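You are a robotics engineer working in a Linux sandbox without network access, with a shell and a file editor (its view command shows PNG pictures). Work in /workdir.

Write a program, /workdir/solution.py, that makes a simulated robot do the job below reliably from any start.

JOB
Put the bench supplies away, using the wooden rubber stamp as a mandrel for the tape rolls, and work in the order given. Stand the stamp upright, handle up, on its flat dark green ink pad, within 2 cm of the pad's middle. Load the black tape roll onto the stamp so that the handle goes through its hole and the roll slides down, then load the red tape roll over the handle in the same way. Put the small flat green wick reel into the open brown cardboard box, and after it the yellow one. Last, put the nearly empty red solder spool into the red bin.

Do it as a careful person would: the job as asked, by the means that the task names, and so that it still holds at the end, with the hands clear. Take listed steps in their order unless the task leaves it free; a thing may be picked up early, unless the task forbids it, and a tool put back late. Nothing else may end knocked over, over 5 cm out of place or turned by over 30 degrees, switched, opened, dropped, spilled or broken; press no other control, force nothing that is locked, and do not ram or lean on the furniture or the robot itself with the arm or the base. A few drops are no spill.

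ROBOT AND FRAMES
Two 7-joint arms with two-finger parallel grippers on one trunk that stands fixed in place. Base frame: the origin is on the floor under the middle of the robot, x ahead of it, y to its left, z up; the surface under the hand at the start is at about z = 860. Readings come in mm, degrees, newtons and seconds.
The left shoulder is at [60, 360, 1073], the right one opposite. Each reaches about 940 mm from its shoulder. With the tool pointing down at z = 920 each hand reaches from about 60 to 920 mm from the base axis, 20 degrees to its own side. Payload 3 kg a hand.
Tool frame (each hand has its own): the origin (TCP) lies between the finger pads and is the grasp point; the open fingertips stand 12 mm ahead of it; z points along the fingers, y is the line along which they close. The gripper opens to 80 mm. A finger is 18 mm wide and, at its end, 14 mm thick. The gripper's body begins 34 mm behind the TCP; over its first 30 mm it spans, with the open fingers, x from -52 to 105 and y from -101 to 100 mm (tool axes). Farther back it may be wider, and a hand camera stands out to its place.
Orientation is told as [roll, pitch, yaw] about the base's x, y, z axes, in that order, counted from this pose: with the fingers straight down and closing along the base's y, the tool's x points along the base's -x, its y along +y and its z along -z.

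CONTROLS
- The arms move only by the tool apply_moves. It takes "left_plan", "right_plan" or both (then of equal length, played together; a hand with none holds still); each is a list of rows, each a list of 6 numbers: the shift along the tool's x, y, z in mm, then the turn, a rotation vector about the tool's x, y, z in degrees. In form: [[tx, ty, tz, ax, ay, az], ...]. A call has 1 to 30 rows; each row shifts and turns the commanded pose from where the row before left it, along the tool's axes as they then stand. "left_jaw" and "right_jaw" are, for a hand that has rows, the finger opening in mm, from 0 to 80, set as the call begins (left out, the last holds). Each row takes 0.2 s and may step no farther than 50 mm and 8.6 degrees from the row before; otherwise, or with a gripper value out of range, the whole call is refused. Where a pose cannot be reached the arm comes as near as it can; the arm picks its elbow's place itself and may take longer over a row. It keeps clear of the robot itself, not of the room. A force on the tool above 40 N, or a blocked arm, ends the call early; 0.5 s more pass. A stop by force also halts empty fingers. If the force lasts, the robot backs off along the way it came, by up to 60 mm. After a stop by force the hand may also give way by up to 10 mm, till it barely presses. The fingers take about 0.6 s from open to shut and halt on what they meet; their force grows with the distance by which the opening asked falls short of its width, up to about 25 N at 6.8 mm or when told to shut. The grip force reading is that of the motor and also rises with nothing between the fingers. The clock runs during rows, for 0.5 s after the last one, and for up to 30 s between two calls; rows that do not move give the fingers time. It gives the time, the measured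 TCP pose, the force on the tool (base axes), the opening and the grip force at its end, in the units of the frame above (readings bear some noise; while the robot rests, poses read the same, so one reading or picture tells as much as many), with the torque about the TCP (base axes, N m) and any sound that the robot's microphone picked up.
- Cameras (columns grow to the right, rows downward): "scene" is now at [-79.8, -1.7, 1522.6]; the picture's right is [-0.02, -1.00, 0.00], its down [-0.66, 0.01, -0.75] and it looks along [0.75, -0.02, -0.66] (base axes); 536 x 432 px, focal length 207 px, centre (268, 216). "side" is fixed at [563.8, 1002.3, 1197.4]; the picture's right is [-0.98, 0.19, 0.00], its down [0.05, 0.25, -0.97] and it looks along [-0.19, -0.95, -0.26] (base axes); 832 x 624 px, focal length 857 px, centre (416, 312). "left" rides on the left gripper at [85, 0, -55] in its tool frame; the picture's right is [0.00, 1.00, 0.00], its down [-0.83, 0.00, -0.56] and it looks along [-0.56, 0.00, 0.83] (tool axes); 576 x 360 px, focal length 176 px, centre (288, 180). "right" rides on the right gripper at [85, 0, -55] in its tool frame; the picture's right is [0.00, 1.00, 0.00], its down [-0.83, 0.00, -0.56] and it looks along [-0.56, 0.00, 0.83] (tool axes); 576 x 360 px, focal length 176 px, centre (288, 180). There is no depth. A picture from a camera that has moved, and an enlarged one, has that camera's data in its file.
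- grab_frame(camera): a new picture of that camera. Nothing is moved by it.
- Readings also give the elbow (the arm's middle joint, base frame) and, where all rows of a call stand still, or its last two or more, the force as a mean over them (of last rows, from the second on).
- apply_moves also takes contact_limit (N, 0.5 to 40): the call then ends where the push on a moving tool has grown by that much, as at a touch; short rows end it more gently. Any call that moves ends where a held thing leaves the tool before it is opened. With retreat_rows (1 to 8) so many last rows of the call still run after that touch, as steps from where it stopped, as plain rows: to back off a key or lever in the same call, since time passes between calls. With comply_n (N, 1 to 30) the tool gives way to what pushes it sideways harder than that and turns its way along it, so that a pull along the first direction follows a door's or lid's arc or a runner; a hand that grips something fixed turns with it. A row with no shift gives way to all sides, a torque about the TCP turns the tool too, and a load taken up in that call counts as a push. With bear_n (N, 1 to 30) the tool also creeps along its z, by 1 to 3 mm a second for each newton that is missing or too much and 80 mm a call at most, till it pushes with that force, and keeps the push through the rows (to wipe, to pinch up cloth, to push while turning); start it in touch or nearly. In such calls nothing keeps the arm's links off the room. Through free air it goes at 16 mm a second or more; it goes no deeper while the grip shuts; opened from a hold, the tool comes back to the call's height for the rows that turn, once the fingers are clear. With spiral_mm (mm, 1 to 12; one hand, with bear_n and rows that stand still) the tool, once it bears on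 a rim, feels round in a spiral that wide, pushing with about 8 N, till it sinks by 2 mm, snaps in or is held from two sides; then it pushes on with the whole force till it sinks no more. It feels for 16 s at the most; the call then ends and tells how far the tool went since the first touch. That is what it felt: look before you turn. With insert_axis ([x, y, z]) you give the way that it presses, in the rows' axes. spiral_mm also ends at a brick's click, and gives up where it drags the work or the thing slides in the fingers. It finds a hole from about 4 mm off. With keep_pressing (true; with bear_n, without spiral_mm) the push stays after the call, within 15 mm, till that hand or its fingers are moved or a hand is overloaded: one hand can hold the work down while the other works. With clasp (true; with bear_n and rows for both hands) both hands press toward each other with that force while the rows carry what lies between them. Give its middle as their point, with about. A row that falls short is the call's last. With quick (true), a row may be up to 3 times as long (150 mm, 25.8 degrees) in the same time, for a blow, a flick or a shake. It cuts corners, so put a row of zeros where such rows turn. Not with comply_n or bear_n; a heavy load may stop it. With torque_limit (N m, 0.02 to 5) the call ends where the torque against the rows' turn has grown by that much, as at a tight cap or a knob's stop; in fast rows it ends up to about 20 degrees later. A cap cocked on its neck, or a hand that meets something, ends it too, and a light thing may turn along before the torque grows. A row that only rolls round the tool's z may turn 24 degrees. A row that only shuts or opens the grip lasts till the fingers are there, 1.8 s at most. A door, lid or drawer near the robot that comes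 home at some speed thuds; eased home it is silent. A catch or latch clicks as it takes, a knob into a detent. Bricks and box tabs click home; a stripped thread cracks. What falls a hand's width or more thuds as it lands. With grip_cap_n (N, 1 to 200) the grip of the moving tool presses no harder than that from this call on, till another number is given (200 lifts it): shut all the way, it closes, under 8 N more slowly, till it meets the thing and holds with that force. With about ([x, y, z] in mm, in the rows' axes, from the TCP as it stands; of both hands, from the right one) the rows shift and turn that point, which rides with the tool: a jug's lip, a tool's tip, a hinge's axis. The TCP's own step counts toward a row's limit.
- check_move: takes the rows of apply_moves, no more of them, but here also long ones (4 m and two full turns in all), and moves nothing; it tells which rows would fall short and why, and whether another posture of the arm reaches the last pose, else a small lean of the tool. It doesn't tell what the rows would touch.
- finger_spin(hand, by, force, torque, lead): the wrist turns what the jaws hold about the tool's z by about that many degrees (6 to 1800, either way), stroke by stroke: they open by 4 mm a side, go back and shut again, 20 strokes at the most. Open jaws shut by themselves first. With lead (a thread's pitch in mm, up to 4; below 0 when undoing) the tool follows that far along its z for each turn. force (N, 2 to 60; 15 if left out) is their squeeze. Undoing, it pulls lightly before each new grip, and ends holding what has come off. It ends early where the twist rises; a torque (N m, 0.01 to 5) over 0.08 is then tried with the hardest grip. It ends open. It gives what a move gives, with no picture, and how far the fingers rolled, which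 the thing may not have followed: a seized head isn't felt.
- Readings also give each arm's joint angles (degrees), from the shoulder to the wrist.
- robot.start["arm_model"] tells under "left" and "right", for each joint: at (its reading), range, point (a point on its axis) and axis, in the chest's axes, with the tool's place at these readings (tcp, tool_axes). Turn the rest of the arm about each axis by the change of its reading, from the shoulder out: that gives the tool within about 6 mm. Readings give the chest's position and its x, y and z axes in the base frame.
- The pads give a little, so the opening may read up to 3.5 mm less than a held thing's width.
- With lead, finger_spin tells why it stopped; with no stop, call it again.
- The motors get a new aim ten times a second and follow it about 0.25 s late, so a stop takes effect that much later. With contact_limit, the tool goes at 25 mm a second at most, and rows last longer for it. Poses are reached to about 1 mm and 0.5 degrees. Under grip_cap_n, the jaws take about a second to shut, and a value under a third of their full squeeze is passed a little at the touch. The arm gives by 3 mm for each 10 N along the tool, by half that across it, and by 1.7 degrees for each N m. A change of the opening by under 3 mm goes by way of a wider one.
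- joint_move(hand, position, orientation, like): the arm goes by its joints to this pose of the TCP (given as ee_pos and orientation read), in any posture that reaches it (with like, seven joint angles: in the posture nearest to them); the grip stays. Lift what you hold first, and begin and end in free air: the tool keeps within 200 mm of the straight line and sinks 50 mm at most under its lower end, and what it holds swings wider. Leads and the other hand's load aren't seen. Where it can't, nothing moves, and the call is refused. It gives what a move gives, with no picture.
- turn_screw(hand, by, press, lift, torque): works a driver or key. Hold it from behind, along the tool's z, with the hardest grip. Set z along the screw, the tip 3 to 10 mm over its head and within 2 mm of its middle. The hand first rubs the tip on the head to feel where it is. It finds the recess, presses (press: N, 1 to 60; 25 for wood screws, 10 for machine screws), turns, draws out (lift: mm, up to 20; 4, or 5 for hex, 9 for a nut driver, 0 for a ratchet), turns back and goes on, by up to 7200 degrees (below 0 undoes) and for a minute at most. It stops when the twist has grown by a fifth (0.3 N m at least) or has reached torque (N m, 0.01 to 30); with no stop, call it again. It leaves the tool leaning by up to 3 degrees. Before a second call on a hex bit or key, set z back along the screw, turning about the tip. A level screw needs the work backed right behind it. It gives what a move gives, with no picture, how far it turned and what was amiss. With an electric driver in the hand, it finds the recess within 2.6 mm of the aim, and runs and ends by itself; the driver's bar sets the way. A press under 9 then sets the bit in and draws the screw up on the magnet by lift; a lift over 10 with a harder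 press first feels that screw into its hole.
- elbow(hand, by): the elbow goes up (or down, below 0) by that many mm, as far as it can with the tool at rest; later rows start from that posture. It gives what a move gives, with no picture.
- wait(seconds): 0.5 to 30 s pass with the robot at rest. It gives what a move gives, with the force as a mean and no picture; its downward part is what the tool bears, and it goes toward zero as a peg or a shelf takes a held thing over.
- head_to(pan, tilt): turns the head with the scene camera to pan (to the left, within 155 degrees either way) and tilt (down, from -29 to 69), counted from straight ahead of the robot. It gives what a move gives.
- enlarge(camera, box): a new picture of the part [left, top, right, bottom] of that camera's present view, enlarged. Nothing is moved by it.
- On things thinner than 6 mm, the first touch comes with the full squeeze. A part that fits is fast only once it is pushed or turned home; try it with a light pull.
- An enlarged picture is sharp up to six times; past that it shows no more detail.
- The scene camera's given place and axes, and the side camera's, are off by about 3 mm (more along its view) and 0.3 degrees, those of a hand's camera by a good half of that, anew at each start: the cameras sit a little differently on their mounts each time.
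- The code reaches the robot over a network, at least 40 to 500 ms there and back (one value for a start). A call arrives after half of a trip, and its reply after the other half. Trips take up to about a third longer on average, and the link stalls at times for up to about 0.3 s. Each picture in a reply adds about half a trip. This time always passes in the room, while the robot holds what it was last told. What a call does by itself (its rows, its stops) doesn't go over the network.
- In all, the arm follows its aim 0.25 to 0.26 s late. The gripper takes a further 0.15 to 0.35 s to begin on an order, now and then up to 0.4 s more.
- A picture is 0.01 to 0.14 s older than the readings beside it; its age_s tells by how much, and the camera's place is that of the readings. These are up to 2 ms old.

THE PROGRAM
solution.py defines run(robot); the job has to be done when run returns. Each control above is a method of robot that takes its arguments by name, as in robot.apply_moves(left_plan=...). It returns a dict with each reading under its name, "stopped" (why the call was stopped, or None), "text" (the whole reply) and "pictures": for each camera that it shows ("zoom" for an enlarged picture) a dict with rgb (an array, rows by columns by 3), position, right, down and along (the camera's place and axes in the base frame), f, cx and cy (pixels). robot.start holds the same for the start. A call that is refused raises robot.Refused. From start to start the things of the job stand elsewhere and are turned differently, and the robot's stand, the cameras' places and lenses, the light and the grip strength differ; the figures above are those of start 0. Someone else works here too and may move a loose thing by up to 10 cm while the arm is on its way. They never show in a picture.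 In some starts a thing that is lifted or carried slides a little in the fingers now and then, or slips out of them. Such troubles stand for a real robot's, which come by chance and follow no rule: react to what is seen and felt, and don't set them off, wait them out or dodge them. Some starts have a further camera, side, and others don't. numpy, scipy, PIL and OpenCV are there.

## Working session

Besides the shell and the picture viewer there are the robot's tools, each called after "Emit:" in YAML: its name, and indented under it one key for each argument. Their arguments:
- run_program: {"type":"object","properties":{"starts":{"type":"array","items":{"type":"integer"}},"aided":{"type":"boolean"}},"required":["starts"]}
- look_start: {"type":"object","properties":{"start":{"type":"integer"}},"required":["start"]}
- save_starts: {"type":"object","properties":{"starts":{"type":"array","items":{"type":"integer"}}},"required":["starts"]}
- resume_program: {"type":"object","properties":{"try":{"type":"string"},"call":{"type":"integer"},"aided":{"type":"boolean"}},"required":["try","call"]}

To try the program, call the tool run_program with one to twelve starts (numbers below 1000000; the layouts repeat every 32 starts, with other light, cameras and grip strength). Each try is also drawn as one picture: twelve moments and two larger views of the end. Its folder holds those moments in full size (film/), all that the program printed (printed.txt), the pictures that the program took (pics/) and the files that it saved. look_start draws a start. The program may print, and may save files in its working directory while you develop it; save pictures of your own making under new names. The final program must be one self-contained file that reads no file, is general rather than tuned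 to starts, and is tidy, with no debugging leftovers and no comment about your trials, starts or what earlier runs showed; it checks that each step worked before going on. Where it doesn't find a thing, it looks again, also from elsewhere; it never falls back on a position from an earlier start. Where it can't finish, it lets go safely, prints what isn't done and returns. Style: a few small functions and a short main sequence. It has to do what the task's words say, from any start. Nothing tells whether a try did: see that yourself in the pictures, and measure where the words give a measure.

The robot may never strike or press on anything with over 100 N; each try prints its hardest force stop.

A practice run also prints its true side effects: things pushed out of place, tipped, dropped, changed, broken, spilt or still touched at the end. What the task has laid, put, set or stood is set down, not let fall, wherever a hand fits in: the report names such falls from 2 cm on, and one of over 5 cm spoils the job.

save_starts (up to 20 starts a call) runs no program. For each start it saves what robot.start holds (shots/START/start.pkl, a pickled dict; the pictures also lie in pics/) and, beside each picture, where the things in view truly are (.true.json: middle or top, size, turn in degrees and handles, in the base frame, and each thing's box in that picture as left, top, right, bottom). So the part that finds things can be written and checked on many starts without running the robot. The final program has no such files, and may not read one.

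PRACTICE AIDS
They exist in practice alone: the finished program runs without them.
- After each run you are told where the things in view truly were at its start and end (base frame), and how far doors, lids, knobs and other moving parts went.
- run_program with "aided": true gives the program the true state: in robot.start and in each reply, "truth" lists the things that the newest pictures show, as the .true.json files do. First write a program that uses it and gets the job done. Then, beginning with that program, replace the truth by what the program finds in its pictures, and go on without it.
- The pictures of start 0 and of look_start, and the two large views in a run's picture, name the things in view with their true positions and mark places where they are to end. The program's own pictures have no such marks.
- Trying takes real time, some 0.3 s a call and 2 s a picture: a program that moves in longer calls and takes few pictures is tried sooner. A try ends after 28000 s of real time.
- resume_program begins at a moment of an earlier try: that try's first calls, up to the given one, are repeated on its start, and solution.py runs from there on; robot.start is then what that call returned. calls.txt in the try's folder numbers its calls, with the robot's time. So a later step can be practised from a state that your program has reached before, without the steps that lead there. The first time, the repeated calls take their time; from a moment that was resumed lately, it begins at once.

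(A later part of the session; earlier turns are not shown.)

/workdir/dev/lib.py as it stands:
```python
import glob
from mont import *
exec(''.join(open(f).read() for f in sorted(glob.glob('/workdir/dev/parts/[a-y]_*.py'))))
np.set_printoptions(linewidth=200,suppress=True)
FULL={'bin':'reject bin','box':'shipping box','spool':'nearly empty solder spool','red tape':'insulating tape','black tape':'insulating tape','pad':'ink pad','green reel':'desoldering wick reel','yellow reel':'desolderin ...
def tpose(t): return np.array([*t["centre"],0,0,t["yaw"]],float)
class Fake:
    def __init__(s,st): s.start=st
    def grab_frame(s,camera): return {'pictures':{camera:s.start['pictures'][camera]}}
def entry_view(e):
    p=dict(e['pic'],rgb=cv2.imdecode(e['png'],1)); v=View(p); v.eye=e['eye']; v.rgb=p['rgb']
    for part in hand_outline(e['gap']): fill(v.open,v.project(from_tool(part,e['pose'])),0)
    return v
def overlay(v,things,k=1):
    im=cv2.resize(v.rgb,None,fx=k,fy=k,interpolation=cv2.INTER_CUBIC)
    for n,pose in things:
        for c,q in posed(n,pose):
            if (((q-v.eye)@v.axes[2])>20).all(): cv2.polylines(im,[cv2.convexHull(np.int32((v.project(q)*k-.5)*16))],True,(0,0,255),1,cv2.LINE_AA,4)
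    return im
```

```bash
cd /workdir/dev; awk '/#48 /,0' ../runs/023_start97/printed.txt | grep -v '^$' | grep -v plan_grasp | cut -c1-220 | head -90; cat show.py
```

```text
 247.8      look #48 right mount [ 0.1  0.2 -2.3] n=6 call 141
 247.8      notice spool True q 0.94 [ 476.1 -256.6  881.2    0.     0.     0. ] ERR [0.1 0.4 0.1] tilt 0/0
 250.0      move r [ 476.1 -256.6  927.2    0.     0.    91. ] err [ 0.6 -0.3  0.4  0.2  0.1 -0.1] gap 80.0 F [-0.4, 0.6, 0.3] {'jaw': 80} 
 252.0      move r [ 476.1 -256.6  902.1    0.     0.    91. ] err [-0.7  1.2  0.2 -0.2 -0.2 -0.1] gap 80.0 F [0.7, -0.7, 0.6] {'step': 5, 'contact_limit': 6} 
 252.0      look #49 right mount [ 0.2  0.2 -2.2] n=7 call 144
 252.0      notice spool True q 0.94 [ 476.  -256.3  881.2    0.     0.     0. ] ERR [0.  0.7 0.1] tilt 0/0
 254.9      move r [ 475.4 -255.4  902.3   -0.2   -0.2   90.9] err [ 0.  -0.1 -0.1  0.   0.   0.1] gap 61.2 F [0.3, -0.6, -0.6] {'jaw': 0, 'grip_cap_n': 200} 
 254.9    pick RESULT True ['spool']
 254.9    NOTE belief shifted ['bin'] [  1. -58.]
 254.9    > deliver ['spool']
 256.9      move r [ 475.4 -255.5  950.    -0.2   -0.2   91. ] err [-0.5 -0.5  0.1  0.   0.  -0.1] gap 61.2 F [-0.2, -0.8, -1.5] {'step': 15} 
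 259.4      move r [ 569.6 -472.9  950.     0.    -0.2   83. ] err [ 0.4 -0.2 -0.6  0.  -0.3  0.1] gap 61.2 F [-0.7, 1.1, -0.9] {'step': 30} 
 259.4      look #50 right mount [ 0.2  0.2 -2.2] n=7 call 148
 259.4      notice_held spool False q 0.57 off [ 1.2 -0.  21. ] pitch -0.2 ERR [-0.3 -1.9  1.6] tilt 1/0
 261.2      move r [ 569.6 -472.9  950.     0.    -0.2   83. ] err [0.5 0.1 0.  0.1 0.3 0.1] gap 61.2 F [-0.5, 0.2, -0.6] {'step': 30} 
 261.2      look #51 right mount [ 0.2  0.2 -2.2] n=7 call 150
 261.2      notice_held spool False q 0.58 off [ 1.2 -0.  21. ] pitch -0.2 ERR [-0.1 -0.2  0.6] tilt 1/0
 263.1      move r [ 569.6 -472.9  950.     0.    -0.2   83. ] err [0.6 0.1 0.  0.1 0.3 0.1] gap 61.2 F [-1.1, 0.5, -0.1] {'step': 30} 
 263.1      look #52 right mount [ 0.2  0.2 -2.2] n=7 call 152
 263.1      notice_held spool False q 0.57 off [ 1.2 -0.  21. ] pitch -0.2 ERR [-0.2 -1.9  1.4] tilt 1/0
 264.9      move r [ 569.6 -472.9  950.     0.    -0.2   83. ] err [-0.8  0.2 -0.2 -0.5 -0.2 -0.4] gap 61.2 F [-0.1, -0.7, 0.2] {'step': 30} 
 264.9      look #53 right mount [ 0.2  0.2 -2.2] n=7 call 154
 264.9      notice_held spool False q 0.57 off [ 1.2 -0.  21. ] pitch -0.2 ERR [-0.3 -1.2  1.5] tilt 1/0
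 264.9    deliver RESULT False ['spool']
 264.9    > put_aside []
 267.2      move r [ 531.9 -410.5  949.4    0.    -0.2   82.8] err [-0.4  0.3  0.9  0.1 -0.4  0.2] gap 61.2 F [0.0, 0.2, -0.7] {'step': 30} 
 267.2      > set_down []
 268.2        move r [ 531.9 -410.5  950.3    0.    -0.2   83. ] err [ 0.5  0.  -0.4  0.2  0.1  0. ] gap 61.2 F [0.7, -0.8, -1.2] {} 
 270.1        move r [ 531.9 -410.5  909.2    0.    -0.2   83. ] err [ 0.2 -0.1 28.1  0.1  0.1  0. ] gap 61.2 F [1.4, -0.5, 0.2] {'step': 4, 'contact_limit': 3} STOP stopped in row 5 (right hand): the force on the tool c
 271.3        move r [ 532.1 -410.6  950.3    0.1   -0.1   83. ] err [-0.3  0.3 -0.3  0.1  0.   0. ] gap 61.2 F [-0.3, 0.8, -1.3] {'step': 10} 
 271.3      set_down RESULT False []
 273.2      move r [ 511.4 -410.6  922.2    0.    -0.2  110.5] err [-0.3 -1.2 -0.8  0.   0.2 -0.3] gap 60.5 F [0.5, 0.1, -1.0] {'step': 30} 
 273.2      > set_down []
 274.1        move r [ 511.4 -410.6  921.4    0.    -0.2  110.2] err [ 0.1  0.1  0.6 -0.1  0.2  0.4] gap 60.5 F [0.0, 0.4, -1.5] {} 
 276.2        move r [ 511.4 -410.6  909.2    0.    -0.2  110.2] err [ 1.  -0.   1.9 -0.3 -0.2 -0.1] gap 60.5 F [-0.1, 0.1, -0.3] {'step': 4, 'contact_limit': 3} STOP stopped in row 4 (right hand): the force on the tool 
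 277.4        move r [ 512.4 -410.6  921.4   -0.3   -0.4  110.1] err [-0.3  0.3 -0.4  0.   0.   0. ] gap 60.5 F [0.3, 0.2, -0.9] {'step': 10} 
 277.4      set_down RESULT False []
 279.1      move r [ 571.4 -390.6  922.3    0.    -0.2  109.5] err [-0.4  0.6  0.   0.2  0.2  0. ] gap 60.5 F [0.6, 0.6, -1.3] {'step': 30} 
 279.1      > set_down []
 280.1        move r [ 571.4 -390.6  922.3    0.    -0.2  109.5] err [ 0.3 -1.  -0.2 -0.1 -0.3  0. ] gap 60.5 F [-1.1, 0.1, -1.4] {} 
 282.1        move r [ 571.4 -390.6  909.2    0.    -0.2  109.5] err [ 0.2 -0.1  2.1  0.2  0.1  0. ] gap 60.5 F [-0.5, 0.3, 0.3] {'step': 4, 'contact_limit': 3} STOP stopped in row 4 (right hand): the force on the tool c
 283.2        move r [ 571.6 -390.7  922.3    0.2   -0.1  109.5] err [ 0.1  1.1 -0.4  0.   0.   0. ] gap 60.5 F [0.3, 1.1, -1.4] {'step': 10} 
 283.2      set_down RESULT False []
 285.4      move r [ 551.  -390.9  922.2    0.    -0.2  137.3] err [-1.  -1.  -0.1  0.1  0.2 -0.2] gap 60.5 F [0.1, 0.0, -0.6] {'step': 30} 
 285.4      > set_down []
 286.3        move r [ 551.  -390.9  922.1    0.    -0.2  137.1] err [ 0.3 -0.  -0.4 -0.4 -0.1  0.3] gap 60.5 F [1.1, -0.6, -0.6] {} 
 288.3        move r [ 551.  -390.9  909.2    0.    -0.2  137.1] err [-0.4 -0.1  1.9  0.  -0.2  0.1] gap 60.5 F [-0.1, -0.8, 0.5] {'step': 4, 'contact_limit': 3} STOP stopped in row 4 (right hand): the force on the tool 
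 289.4        move r [ 550.6 -391.   922.1    0.    -0.4  137.2] err [-0.2 -0.1 -0.4  0.   0.   0. ] gap 60.5 F [-0.1, 1.2, -0.8] {'step': 10} 
 289.4      set_down RESULT False []
 292.2      move r [ 531.8 -390.5  922.2    0.    -0.2   85.2] err [ 0.4  0.9  0.3  0.2  0.1 -0.2] gap 60.5 F [-0.3, -0.2, -1.7] {'step': 30} 
 292.2      > set_down []
 293.2        move r [ 531.8 -390.5  922.5    0.    -0.2   85. ] err [ 1.1 -0.3 -0.3 -0.2  0.1  0. ] gap 60.5 F [-0.4, 0.4, -0.8] {} 
 295.1        move r [ 531.8 -390.5  909.2    0.    -0.2   85. ] err [-0.9  0.   2.  -0.2  0.1  0. ] gap 60.5 F [0.2, 0.6, 0.8] {'step': 4, 'contact_limit': 3} STOP stopped in row 4 (right hand): the force on the tool ch
 296.3        move r [ 530.9 -390.5  922.5   -0.2   -0.1   85. ] err [ 0.   0.  -0.7  0.   0.   0.1] gap 60.5 F [0.1, 0.0, -1.8] {'step': 10} 
 296.3      set_down RESULT False []
 297.9      move r [ 491.6 -410.5  922.2    0.    -0.2   98.2] err [ 0.1  0.1 -0.2  0.4 -0.1 -0.1] gap 60.5 F [-0.1, 0.3, -1.5] {'step': 30} 
 297.9      > set_down []
 298.9        move r [ 491.6 -410.5  922.     0.    -0.2   98.1] err [-0.   0.1  0.6 -0.1  0.  -0.1] gap 60.5 F [-0.1, 1.5, -1.4] {} 
 300.8        move r [ 491.6 -410.5  909.2    0.    -0.2   98.1] err [-0.  -1.1  1.6  0.   0.  -0.1] gap 60.5 F [0.5, -0.4, -0.3] {'step': 4, 'contact_limit': 3} STOP stopped in row 4 (right hand): the force on the tool 
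 302.0        move r [ 491.6 -411.6  922.     0.    -0.2   98. ] err [-0.3  0.3  0.4 -0.1  0.   0. ] gap 60.5 F [-0.4, 0.1, -1.7] {'step': 10} 
 302.0      set_down RESULT False []
 303.9      move r [ 591.6 -390.5  922.2    0.    -0.2   97.6] err [-0.   0.7 -0.9  0.   0.   0.4] gap 60.5 F [0.1, 0.0, -0.8] {'step': 30} 
 303.9      > set_down []
 304.9        move r [ 591.6 -390.5  921.3    0.    -0.2   98. ] err [-0.4  0.5 -0.2  0.   0.   0. ] gap 60.5 F [-0.4, -0.6, -1.0] {} 
 306.6        move r [ 591.6 -390.5  909.2    0.    -0.2   98. ] err [ 0.3 -0.5  1.6  0.   0.   0. ] gap 60.5 F [-1.0, 0.1, 0.3] {'step': 4, 'contact_limit': 3} STOP stopped in row 3 (right hand): the force on the tool c
 307.8        move r [ 591.9 -391.   921.3    0.    -0.2   98. ] err [0.2 0.  0.3 0.  0.  0. ] gap 60.5 F [0.5, 0.1, -1.0] {'step': 10} 
 307.8      set_down RESULT False []
 309.7      move r [ 511.1 -390.7  922.2    0.    -0.2  125. ] err [-0.   0.8 -0.5  0.  -0.3 -0.4] gap 60.5 F [-0.3, -0.5, -1.0] {'step': 30} 
 309.7      > set_down []
 310.8        move r [ 511.1 -390.7  921.7    0.    -0.2  124.6] err [-0.  -0.2 -0.2  0.   0.4  0. ] gap 60.5 F [-0.3, 0.3, -0.5] {} 
 312.7        move r [ 511.1 -390.7  909.2    0.    -0.2  124.6] err [ 0.4 -0.1  1.5 -0.3  0.  -0.1] gap 60.5 F [0.2, -0.5, -0.1] {'step': 4, 'contact_limit': 3} STOP stopped in row 4 (right hand): the force on the tool 
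 313.9        move r [ 511.5 -390.8  921.7   -0.3   -0.2  124.5] err [-0.2 -0.3 -0.6  0.   0.   0.1] gap 60.5 F [0.1, -0.4, -0.5] {'step': 10} 
 313.9      set_down RESULT False []
 315.7      move r [ 571.2 -370.7  922.3    0.    -0.2  123.7] err [ 0.4  0.3  0.6  0.3 -0.1  0.3] gap 60.5 F [0.1, 0.6, -0.4] {'step': 30} 
 315.7      > set_down []
 316.7        move r [ 571.1 -370.7  922.9    0.    -0.2  124. ] err [ 0.1 -0.  -0.5  0.   0.3  0. ] gap 60.5 F [-0.2, 0.1, -1.2] {} 
 318.6        move r [ 571.1 -370.7  909.2    0.    -0.2  124. ] err [ 0.1 -0.1  1.5 -0.1 -0.5  0. ] gap 60.5 F [0.7, -0.1, 0.1] {'step': 4, 'contact_limit': 3} STOP stopped in row 4 (right hand): the force on the tool c
 319.8        move r [ 571.2 -370.8  922.9   -0.1   -0.7  124. ] err [-0.3 -0.2 -0.3  0.1  0.   0. ] gap 60.5 F [-0.2, -0.1, -0.4] {'step': 10} 
 319.8      set_down RESULT False []
 322.0      move r [ 551.6 -370.5  922.4    0.    -0.2   95.6] err [-0.1 -0.3  0.5 -0.3  0.1 -0.2] gap 60.5 F [0.1, 0.0, -0.7] {'step': 30} 
 322.0      > set_down []
 323.0        move r [ 551.7 -370.5  922.9    0.    -0.2   95.4] err [ 0.1  1.  -0.6  0.3 -0.1  0.1] gap 60.5 F [-0.1, -0.5, -0.7] {} 
 324.0        move r [ 551.7 -370.5  922.9    0.    -0.2   95.4] err [-0.1 -0.4  0.2 -0.3  0.1  0. ] gap 60.5 F [0.2, -0.2, -2.0] {} 
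 325.9        move r [ 551.7 -370.5  909.2    0.    -0.2   95.4] err [-0.1 -0.2  1.7  0.2 -0.1  0. ] gap 60.5 F [0.5, 0.0, -0.1] {'step': 4, 'contact_limit': 3} STOP stopped in row 4 (right hand): the force on the tool c
 327.1        move r [ 551.6 -370.7  922.9    0.2   -0.3   95.4] err [-0.2  0.   0.   0.1  0.   0.1] gap 60.5 F [0.2, 0.3, -2.1] {'step': 10} 
 327.1      set_down RESULT False []
 328.6      move r [ 591.6 -370.5  922.3    0.    -0.2   95.8] err [-0.4 -0.5  1.  -0.1  0.  -0.4] gap 60.5 F [-0.5, -0.6, 0.0] {'step': 30} 
 328.6      > set_down []
 329.6        move r [ 591.7 -370.5  923.3    0.    -0.2   95.4] err [ 1.   0.1 -0.9 -0.1  0.   0. ] gap 60.5 F [-0.4, -0.7, -1.3] {} 
 330.6        move r [ 591.7 -370.5  923.3    0.    -0.2   95.4] err [-0.9  0.4 -0.1 -0.1  0.   0. ] gap 60.5 F [0.7, -1.0, -0.3] {} 
from lib import *
import sys
# show.py run:idx[,idx] ... ; overlay of believed poses after the look
ims=[]
for a in sys.argv[1:]:
    r,idx=a.split(':')
    L=pickle.load(open(f'../runs/{r}/log.pkl','rb'))
    for i in map(int,idx.split(',')):
        e=L[i]; v=entry_view(e); n=L[min(i+1,len(L)-1)]
        im=overlay(v,[(k,p) for k,p in n['poses'].items() if k!='panel'],k=1) if os.environ.get('O') else v.rgb.copy()
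        im=cv2.resize(im[:, 108:468],None,fx=1.25,fy=1.25,interpolation=cv2.INTER_CUBIC)
        cv2.putText(im,f'{r[4:]} #{i}',(5,20),0,.6,(255,0,0),2)
        ims.append(im)
save('m1.png',grid(ims,min(4,len(ims))))
```

```bash
cd /workdir/dev; O=1 python show.py 023_start97:31,50,51,52
```

```text
(no output)
```

View /workdir/dev/m1.png

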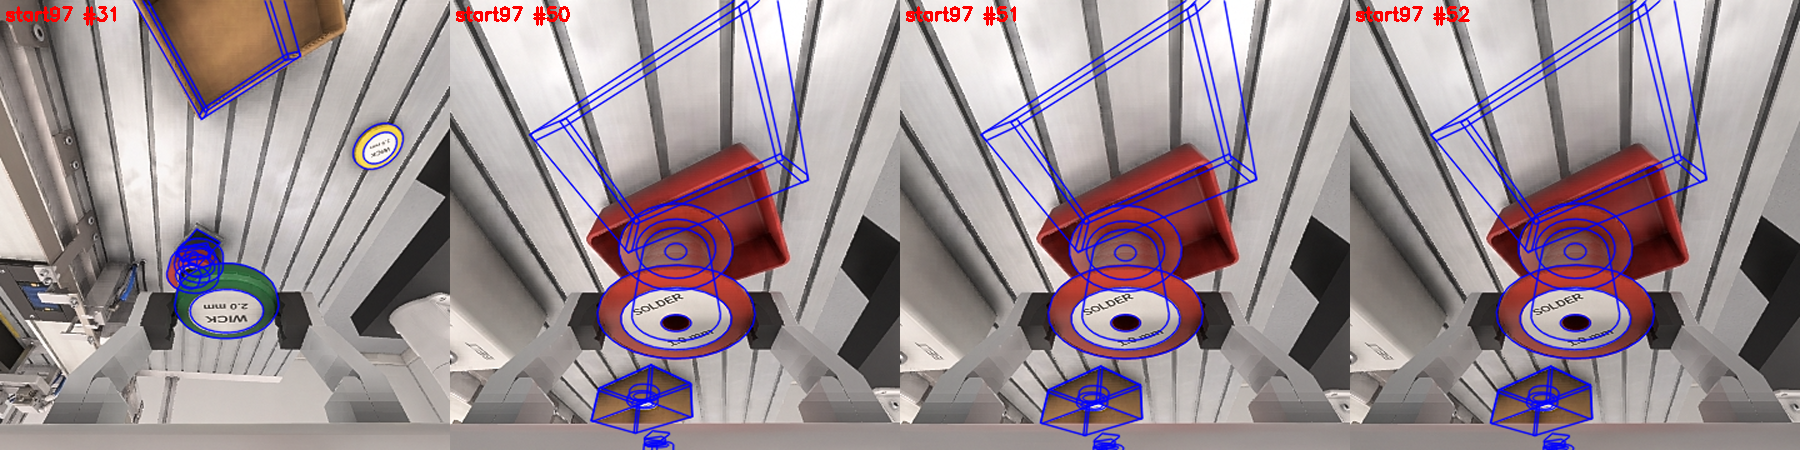

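```bash
cd /workdir/dev; cat ed.py; for n in box bin pad stamp "red tape" "black tape" spool "green reel" "yellow reel"; do echo -n "$n: "; cat ../runs/021_*/printed.txt ../runs/017_*/printed.txt | grep -o "notice $n True q [0-9.]*" | awk '{print $NF}' | sort -n | awk '{a[NR]=$1} END{print NR, a[1], a[int(NR*0.05)+1], a[int(NR*0.25)], a[int(NR/2)], a[NR]}'; done; for n in stamp "red tape" "black tape" spool "green reel" "yellow reel"; do echo -n "held $n: "; cat ../runs/021_*/printed.txt ../runs/017_*/printed.txt | grep -o "notice_held $n [TF][a-z]* q [0-9.]*" | awk '{print $NF}' | sort -n | awk '{a[NR]=$1} END{print NR, a[1], a[int(NR*0.05)+1], a[int(NR*0.25)], a[int(NR/2)], a[NR]}'; done
```

```text
def sub(p,a,b):
    p='/workdir/dev/parts/'+p; s=open(p).read(); assert s.count(a)==1,(p,a,s.count(a)); open(p,'w').write(s.replace(a,b))
def between(p,a,b,new):
    p='/workdir/dev/parts/'+p; s=open(p).read(); i=s.index(a); j=s.index(b,i) if b else len(s); open(p,'w').write(s[:i]+new+s[j:])
box: 57 0.85 0.89 0.93 0.97 0.98
bin: 36 0.83 0.84 0.87 0.89 0.94
pad: 40 0.74 0.77 0.81 0.94 0.97
stamp: 122 0.80 0.89 0.93 0.94 0.97
red tape: 88 0.61 0.81 0.88 0.90 0.95
black tape: 100 0.79 0.82 0.88 0.91 0.98
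spool: 80 0.76 0.82 0.88 0.91 0.96
green reel: 82 0.61 0.64 0.76 0.86 0.92
yellow reel: 82 0.58 0.70 0.81 0.87 0.92
held stamp: 40 0.96 0.97 0.99 0.99 1.00
held red tape: 34 0.90 0.92 0.93 0.94 0.96
held black tape: 38 0.91 0.91 0.94 0.95 0.98
held spool: 36 0.86 0.89 0.90 0.93 0.95
held green reel: 41 0.84 0.85 0.87 0.89 0.92
held yellow reel: 33 0.85 0.88 0.90 0.91 0.93
```

```bash
cd /workdir/dev; awk '/#23 /,/#38 /' ../runs/023_start100/printed.txt | grep -v '^$' | grep -v plan_grasp | cut -c1-230 | head -120
```

```text
 102.7      look #23 left mount [ 1.9  0.6 -1.2] n=7 call 69
 102.7      notice red tape True q 0.93 [587.9 406.7 869.5   0.    0.    0. ] ERR [-0.1 -1.3  0.5] tilt 0/0
 104.9      move l [588.1 407.4 877.2  -0.3   0.3 -96.2] err [ 0.   0.  -0.1  0.   0.   0. ] gap 60.8 F [-0.4, 0.2, -0.6] {'jaw': 0, 'grip_cap_n': 200} 
 104.9    pick RESULT True ['red tape']
 104.9    NOTE belief shifted ['pad', 'stamp', 'black tape'] [67. -4.]
 104.9    > deliver ['red tape']
 104.9    deliver RESULT False ['red tape']
 104.9    > put_aside []
 106.3      move l [588.1 407.4 897.3  -0.3   0.3 -96.2] err [-0.5 -0.2 -0.3  0.   0.  -0.1] gap 60.8 F [-0.1, -0.4, -1.3] {'step': 15} 
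 108.5      move l [ 674.1  185.7  897.3    0.     0.3 -132.9] err [ 1.3 -0.2  1.3  0.1  0.1  0.4] gap 60.8 F [0.5, 0.1, -0.2] {'step': 30} 
 108.5      > set_down []
 109.2        move l [ 674.1  185.7  898.6    0.     0.3 -132.5] err [-0.  -0.2 -0.6  0.1  0.1  0.1] gap 60.8 F [0.3, 0.1, -0.4] {} 
 110.6        move l [ 674.1  185.7  884.1    0.     0.3 -132.5] err [-0.7 -0.1 -0.4  0.  -0.  -0.4] gap 60.8 F [0.3, -0.5, 0.2] {'step': 4, 'contact_limit': 3} 
 113.2        move l [ 674.1  185.7  865.1    0.     0.3 -132.5] err [-0.3  1.1 12.1  0.  -0.   0.1] gap 60.8 F [0.5, 0.8, 0.3] {'step': 1, 'contact_limit': 2} STOP stopped in row 10 (left hand): the force on the tool changed by a
 114.7        move l [ 673.8  186.8  877.2    0.     0.3 -132.4] err [0. 0. 0. 0. 0. 0.] gap 69.5 F [0.4, -0.1, 0.4] {'jaw': 69} 
 114.7      set_down RESULT True []
 114.7    put_aside RESULT None []
 114.7  attempt RESULT None ['red tape']
 114.7  > attempt ['red tape']
 114.7    > pick ['red tape']
 117.6      move l [ 673.8  186.8 1000.     0.     0.3 -132.4] err [-0.7 -0.4 -0.9  0.   0.   0. ] gap 69.5 F [-0.2, 0.4, 0.2] {'step': 20} 
 119.0      move l [ 673.7  186.7 1000.     0.   -10.  -132.8] err [ 0.6 -0.3  0.2  0.1  0.  -0.1] gap 80.1 F [-0.3, 0.3, 0.4] {'jaw': 80} 
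 119.0      look #24 left mount [ 1.9  0.6 -1.2] n=7 call 79
 119.0      notice red tape True q 0.90 [673.6 186.8 869.5   0.    0.  -36.2] ERR [-0.4 -0.2  0.5] tilt 0/0
 121.2      move l [ 673.6  186.8  904.     0.   -10.  -132.8] err [ 0.5 -2.   1.1 -0.1 -0.2 -0.1] gap 80.1 F [-0.8, -0.2, 0.0] {'jaw': 80} 
 121.2      look #25 left mount [ 1.9  0.6 -1.2] n=7 call 81
 121.2      notice red tape True q 0.93 [672.9 185.9 869.5   0.    0.  -36.2] ERR [-1.1 -1.1  0.5] tilt 0/0
 122.8      move l [ 672.9  185.9  904.     0.   -10.  -132.9] err [-0.5  0.7 -1.2 -0.1 -0.1 -0. ] gap 80.1 F [0.3, 0.7, 0.0] {'jaw': 80} 
 124.4      move l [ 672.9  185.9  878.     0.   -10.  -132.9] err [-0.3  1.5 -0.4 -0.1 -0.1 -0. ] gap 80.1 F [-0.2, -0.6, 0.3] {'step': 5, 'contact_limit': 6} 
 125.2      move l [ 672.9  185.9  878.     0.   -10.  -132.9] err [ 0.5 -0.4 -0.2  0.3  0.2  0.4] gap 80.1 F [-1.0, 0.7, 0.6] {'step': 5, 'contact_limit': 6} 
 125.2      look #26 left mount [ 1.9  0.6 -1.2] n=7 call 85
 125.2      notice red tape True q 0.93 [672.8 185.5 869.5   0.    0.  -36.2] ERR [-1.2 -1.5  0.5] tilt 0/0
 127.3      move l [ 673.4  185.5  877.8    0.3   -9.8 -132.5] err [ 0.   0.1 -0.2  0.   0.   0. ] gap 60.5 F [-0.5, 0.3, 0.1] {'jaw': 0, 'grip_cap_n': 200} 
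 127.3    pick RESULT True ['red tape']
 127.3    > deliver ['red tape']
 129.3      move l [ 673.4  185.6  962.5    0.3   -9.8 -132.5] err [-0.2 -0.8 -0.1  0.   0.   0. ] gap 60.5 F [-0.9, 0.4, -0.7] {'step': 15} 
 132.4      move l [759.3 -20.4 962.5   0.   -9.8 -21.5] err [-21.   47.8  -0.3  -0.3   0.1 -27.2] gap 0.0 F [-1.1, -0.5, 0.7] {'step': 30} JOINTS [28.5, 38.6, -4.2, 80.7, 8.5, 52.3, -28.0] STOP stopped in row 13 (left hand): the 
 132.4    deliver RESULT False ['red tape']
 132.4    > put_aside []
 132.4      lose NOTE red tape
 133.8      move l [738.3  27.4 962.2  -0.3  -9.7 -48.7] err [0.2 2.2 0.3 0.  0.  0.1] gap 29.9 F [-0.8, 0.7, 0.5] {'jaw': 30} 
 133.8    put_aside RESULT None []
 133.8  attempt RESULT None ['red tape']
 133.8  > survey ['red tape']
 133.8  lose NOTE red tape
 134.7  move l [ 738.5   29.6 1000.    -0.3   -9.7  -48.6] err [ 1.   0.1 -0.2  0.   0.1  0. ] gap 29.9 F [-0.1, 0.3, 0.0] {'step': 20} 
 136.7  move l [ 720.    27.3 1030.     0.     0.     0. ] err [-1.  -0.7 -0.1 -0.1  0.   0.1] gap 80.0 F [0.6, -0.2, -0.2] {'jaw': 80} 
 136.7  look #27 left mount [ 1.9  0.6 -1.2] n=7 call 92
 136.7  search red tape q 0.89
 136.7  notice red tape True q 0.89 [713.1  89.3 869.5   0.    0.  -15.3] ERR [0.1 0.3 0.5] tilt 0/0
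 136.7  survey RESULT True
 136.7  > attempt ['red tape']
 141.8    move l [ 430.  480. 1170.    0.    0.    0.] err [ 2.5  2.3  0.  -0.2 -0.2 -0.2] gap 80.0 F [-0.4, 0.1, -0.4] {'jaw': 80} 
 141.8    > pick ['red tape']
 146.1      move r [ 713.1   89.3 1000.     0.   -10.   -16.5] err [-0.4  1.5 -2.3 -0.1 -0.1  0.1] gap 80.1 F [0.1, -0.1, -0.5] {'jaw': 80} 
 146.1      look #28 right mount [ 0.9 -2.4  0.8] n=4 call 95
 146.1      notice red tape True q 0.92 [713.7  88.9 869.5   0.    0.   -2. ] ERR [ 0.7 -0.1  0.5] tilt 0/0
 148.2      move r [713.7  88.9 904.    0.  -10.  -16.5] err [ 0.5  0.1  3.6  0.1 -0.3  0.1] gap 80.1 F [-0.1, 0.1, 0.7] {'jaw': 80} 
 149.0      move r [713.7  88.9 904.    0.  -10.  -16.5] err [-0.4 -0.  -1.3 -0.1  0.3 -0.3] gap 80.1 F [0.1, -1.0, 0.3] {'jaw': 80} 
 149.0      look #29 right mount [ 1.  -2.5  0.9] n=5 call 98
 149.0      notice red tape True q 0.94 [713.9  88.5 869.5   0.    0.    7.4] ERR [ 0.9 -0.5  0.5] tilt 0/0
 151.5      move r [713.9  88.5 904.    0.  -10.  -16.6] err [-0.6  0.2  0.7  0.1 -0.3  0.2] gap 80.1 F [-1.0, -0.6, 0.9] {'jaw': 80} 
 154.0      move r [713.9  88.5 878.    0.  -10.  -16.6] err [ 0.7 -0.7 -0.6 -0.1  0.2  0.2] gap 80.1 F [-0.1, 0.1, 1.4] {'step': 5, 'contact_limit': 6} 
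 154.0      look #30 right mount [ 1.  -2.4  0.9] n=6 call 101
 154.0      notice red tape True q 0.92 [714.4  88.2 869.5   0.    0.   21.2] ERR [ 1.4 -0.8  0.5] tilt 0/0
 156.5      move r [714.6  87.8 877.4  -0.1  -9.8 -16.4] err [-0.1  0.1 -0.3 -0.1  0.   0.1] gap 60.1 F [0.0, 0.3, 0.4] {'jaw': 0, 'grip_cap_n': 200} 
 156.5    pick RESULT True ['red tape']
 156.5    > deliver ['red tape']
 158.7      move r [714.5  87.9 977.3  -0.2  -9.8 -16.3] err [-0.6  0.2  0.2  0.   0.1  0. ] gap 60.1 F [0.1, 0.9, -0.9] {'step': 15} 
 160.4      move r [787.3 -62.7 977.3   0.   -9.8 -57.1] err [-0.6  2.3 -0.9  0.3  0.3 -0.2] gap 60.1 F [-0.1, 0.7, 0.2] {'step': 30} 
 160.4      look #31 right mount [ 1.  -2.4  0.9] n=6 call 105
 160.4      notice_held red tape True q 0.95 off [3.  0.  6.1] pitch -10.5 ERR [-0.3  0.3  0.9] tilt 1/0
 160.4      notice stamp False q 0.00 [759.4 -20.5 900.5   0.    0.  145. ] ERR [65.4  0.5  0.5] tilt 0/0
 160.4      search black tape q 0.23
 160.4      notice_stack stamp RESULT False
 163.4      move r [ 786.7  -60.4 1062.5    0.3   -9.5  -57.3] err [ 1.4 -1.3 -0.4  0.  -0.1  0.2] gap 60.1 F [0.0, 0.6, -0.9] {'step': 15} 
 164.6      move r [ 798.8  -54.  1062.5    0.   -10.5  -41.1] err [-1.3 -2.   0.7  0.  -0.1 -0.4] gap 60.1 F [0.1, -0.6, -0.9] {'step': 30} 
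 164.6      look #32 right mount [ 1.  -2.4  0.9] n=6 call 108
 164.6      notice_held red tape True q 0.93 off [ 3.  -0.   6.6] pitch -10.3 ERR [0.2 0.1 1.1] tilt 0/1
 164.6      notice stamp False q 0.00 [759.4 -20.5 900.5   0.    0.  145. ] ERR [65.4  0.5  0.5] tilt 0/0
 164.6      search black tape q 0.00
 164.6      notice_stack stamp RESULT False
 166.9      move r [ 798.7  -54.  1062.5    0.   -10.3  -41.1] err [-1.8  0.5 -0.4 -0.1 -0.2  0.1] gap 60.1 F [0.2, 0.1, -0.6] {'step': 30} 
 166.9      look #33 right mount [ 1.  -2.4  0.9] n=6 call 110
 166.9      notice_held red tape True q 0.94 off [ 2.5 -0.   7. ] pitch -10.2 ERR [-0.   0.3  0.8] tilt 0/1
 166.9      notice stamp False q 0.00 [759.4 -20.5 900.5   0.    0.  145. ] ERR [65.4  0.5  0.5] tilt 0/0
 166.9      search black tape q 0.00
 166.9      notice_stack stamp RESULT False
 169.4      move r [ 798.2  -53.8 1062.5    0.   -10.2  -41.1] err [-1.4 -1.2 -0.4  0.   0.4  0.1] gap 60.1 F [0.2, 0.1, -1.0] {'step': 30} 
 169.4      look #34 right mount [ 1.  -2.4  0.9] n=6 call 112
 169.4      notice_held red tape True q 0.95 off [ 2.5 -0.   7. ] pitch -10.2 ERR [-0.2 -0.2  0.8] tilt 0/0
 169.4      notice stamp False q 0.00 [759.4 -20.5 900.5   0.    0.  145. ] ERR [65.4  0.5  0.5] tilt 0/0
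 169.4      search black tape q 0.00
 169.4      notice_stack stamp RESULT False
 169.4    deliver RESULT False ['red tape']
 169.4    > put_aside []
 172.4      move r [ 575.1 -115.1  978.3    0.   -10.2  -29.5] err [209.6  59.5  78.4  -0.4   0.3 -10.8] gap 59.5 F [-0.6, 0.5, 1.1] {'step': 30} JOINTS [25.6, 71.9, -3.7, 6.0, -5.7, 98.2, 63.9] 
 173.2      move r [ 575.1 -115.1  978.3    0.   -10.2  -29.5] err [209.7  59.4  78.7  -0.3   0.3 -10.9] gap 59.5 F [0.0, 0.8, 0.2] {'step': 30} JOINTS [25.6, 71.9, -3.7, 5.9, -5.6, 98.2, 63.9] 
 173.9      move r [ 575.1 -115.1  978.3    0.   -10.2  -29.5] err [209.2  59.4  77.3  -0.7   0.6 -10.8] gap 59.5 F [0.9, 0.7, -2.6] {'step': 30} JOINTS [25.6, 71.4, -3.6, 6.9, -5.6, 98.2, 63.9] 
 174.7      move r [ 575.1 -115.1  978.3    0.   -10.2  -29.5] err [209.1  59.4  77.8  -0.5   0.6 -10.8] gap 59.5 F [0.4, 0.7, -0.5] {'step': 30} JOINTS [25.2, 71.6, 0.9, 6.5, -9.9, 98.3, 64.1] 
 176.0      move r [ 575.3 -134.5  959.5    0.   -10.2   -3.3] err [207.9  78.8  96.6  -0.5   0.6 -36.5] gap 59.5 F [0.1, 0.0, 0.0] {'step': 30} JOINTS [25.3, 72.2, 0.9, 5.4, -9.9, 98.7, 63.6] 
 176.7      move r [ 575.3 -134.5  959.5    0.   -10.2   -3.3] err [207.9  78.7  96.6  -0.5   0.6 -36.5] gap 59.5 F [0.3, 0.0, -0.4] {'step': 30} JOINTS [25.3, 72.1, 0.9, 5.4, -9.9, 98.7, 63.5] 
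 177.5      move r [ 575.3 -134.5  959.5    0.   -10.2   -3.3] err [208.   78.7  96.6  -0.5   0.6 -36.5] gap 59.5 F [0.0, -0.2, -1.1] {'step': 30} JOINTS [25.3, 72.1, 0.9, 5.4, -9.9, 98.7, 63.5] 
 178.2      move r [ 575.3 -134.5  959.5    0.   -10.2   -3.3] err [207.   78.5  95.5  -1.2   0.8 -35.9] gap 59.5 F [0.2, 1.1, -0.1] {'step': 30} JOINTS [25.2, 71.7, 1.9, 6.2, -11.0, 98.9, 63.1] 
 179.5      move r [ 595.2 -114.   959.9    0.   -10.2   21.7] err [187.3  57.9  95.3  -1.1   0.7 -60.9] gap 59.5 F [-0.6, 0.9, -0.4] {'step': 30} JOINTS [24.8, 71.7, 7.5, 6.3, -16.4, 98.9, 63.3] 
 180.2      move r [ 595.2 -114.   959.9    0.   -10.2   21.7] err [187.3  57.8  94.9  -1.2   0.7 -60.4] gap 59.5 F [0.0, -0.5, -1.2] {'step': 30} JOINTS [24.9, 71.9, 7.4, 6.0, -16.4, 98.9, 62.8] 
 181.0      move r [ 595.2 -114.   959.9    0.   -10.2   21.7] err [186.6  57.6  94.2  -1.5   1.1 -59.9] gap 59.5 F [-0.5, -0.2, -0.2] {'step': 30} JOINTS [24.4, 71.8, 12.6, 6.4, -21.2, 99.2, 62.5] 
 181.8      move r [ 595.2 -114.   959.9    0.   -10.2   21.7] err [186.6  57.7  93.9  -1.5   1.1 -59.4] gap 59.5 F [0.3, -0.2, -0.2] {'step': 30} JOINTS [24.5, 72.0, 12.6, 6.1, -21.1, 99.2, 62.0] 
 183.0      move r [ 594.9 -133.5  960.1    0.   -10.2   47.9] err [186.8  77.5  93.6  -1.5   1.1 -85.6] gap 59.5 F [-0.2, -0.8, -0.2] {'step': 30} JOINTS [24.2, 72.1, 17.1, 6.1, -25.6, 99.3, 62.2] 
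 183.8      move r [ 594.9 -133.5  960.1    0.   -10.2   47.9] err [186.9  77.4  93.6  -1.5   1.2 -85.1] gap 59.5 F [0.3, -0.9, -0.2] {'step': 30} JOINTS [23.9, 72.1, 21.8, 6.1, -30.0, 99.4, 61.9] 
 184.6      move r [ 594.9 -133.5  960.1    0.   -10.2   47.9] err [186.7  77.8  93.2  -1.5   1.1 -84.6] gap 59.5 F [-0.4, 0.1, -0.1] {'step': 30} JOINTS [24.0, 72.3, 21.7, 5.8, -30.0, 99.4, 61.3] 
 185.3      move r [ 594.9 -133.5  960.1    0.   -10.2   47.9] err [185.9  77.6  92.7  -2.3   1.3 -83.9] gap 59.5 F [-0.3, -0.1, -0.3] {'step': 30} JOINTS [23.5, 71.7, 25.8, 7.1, -34.1, 99.6, 61.2] 
 186.6      move r [555.1 -95.  960.5   0.  -10.2 -26.7] err [225.6  39.1  92.1  -2.2   1.2  -9.3] gap 59.5 F [-0.3, 0.7, 0.1] {'step': 30} JOINTS [23.4, 71.9, 28.0, 6.8, -36.2, 99.7, 61.2] 
 187.3      move r [555.1 -95.  960.5   0.  -10.2 -26.7] err [224.8  39.1  91.8  -2.3   1.3  -9.4] gap 59.5 F [0.5, 0.7, -0.2] {'step': 30} JOINTS [23.1, 72.5, 36.2, 6.3, -44.3, 100.3, 61.4] 
 188.1      move r [555.1 -95.  960.5   0.  -10.2 -26.7] err [224.7  39.2  91.7  -2.3   1.3  -9.4] gap 59.5 F [0.2, -0.1, -0.4] {'step': 30} JOINTS [23.2, 72.5, 36.2, 6.3, -44.3, 100.3, 61.4] 
 188.9      move r [555.1 -95.  960.5   0.  -10.2 -26.7] err [223.8  40.1  90.9  -2.3   1.3  -9.4] gap 59.5 F [0.6, 0.2, -0.4] {'step': 30} JOINTS [23.1, 73.0, 43.1, 5.9, -51.2, 100.6, 61.6] 
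 190.1      move r [ 575.1 -155.   960.4    0.   -10.2  -25.2] err [203.5  99.7  91.2  -2.6   1.6 -10.4] gap 59.5 F [0.0, -0.3, -0.4] {'step': 30} JOINTS [22.4, 72.9, 48.6, 6.6, -56.3, 101.0, 61.5] 
 190.9      move r [ 575.1 -155.   960.4    0.   -10.2  -25.2] err [203.5  99.8  91.   -2.5   1.6 -10.4] gap 59.5 F [-0.3, 0.2, -0.5] {'step': 30} JOINTS [22.5, 72.9, 48.5, 6.5, -56.3, 100.9, 61.4] 
 191.8      move r [ 575.1 -155.   960.4    0.   -10.2  -25.2] err [202.9  99.2  90.6  -2.5   1.6 -10.5] gap 59.5 F [0.5, -0.7, -0.1] {'step': 30} JOINTS [22.6, 73.4, 53.6, 5.7, -61.4, 101.3, 61.3] 
 192.5      move r [ 575.1 -155.   960.4    0.   -10.2  -25.2] err [203.   99.3  90.3  -2.5   1.6 -10.4] gap 59.5 F [0.1, -0.1, -0.4] {'step': 30} JOINTS [22.7, 73.5, 53.6, 5.7, -61.4, 101.3, 61.3] 
```

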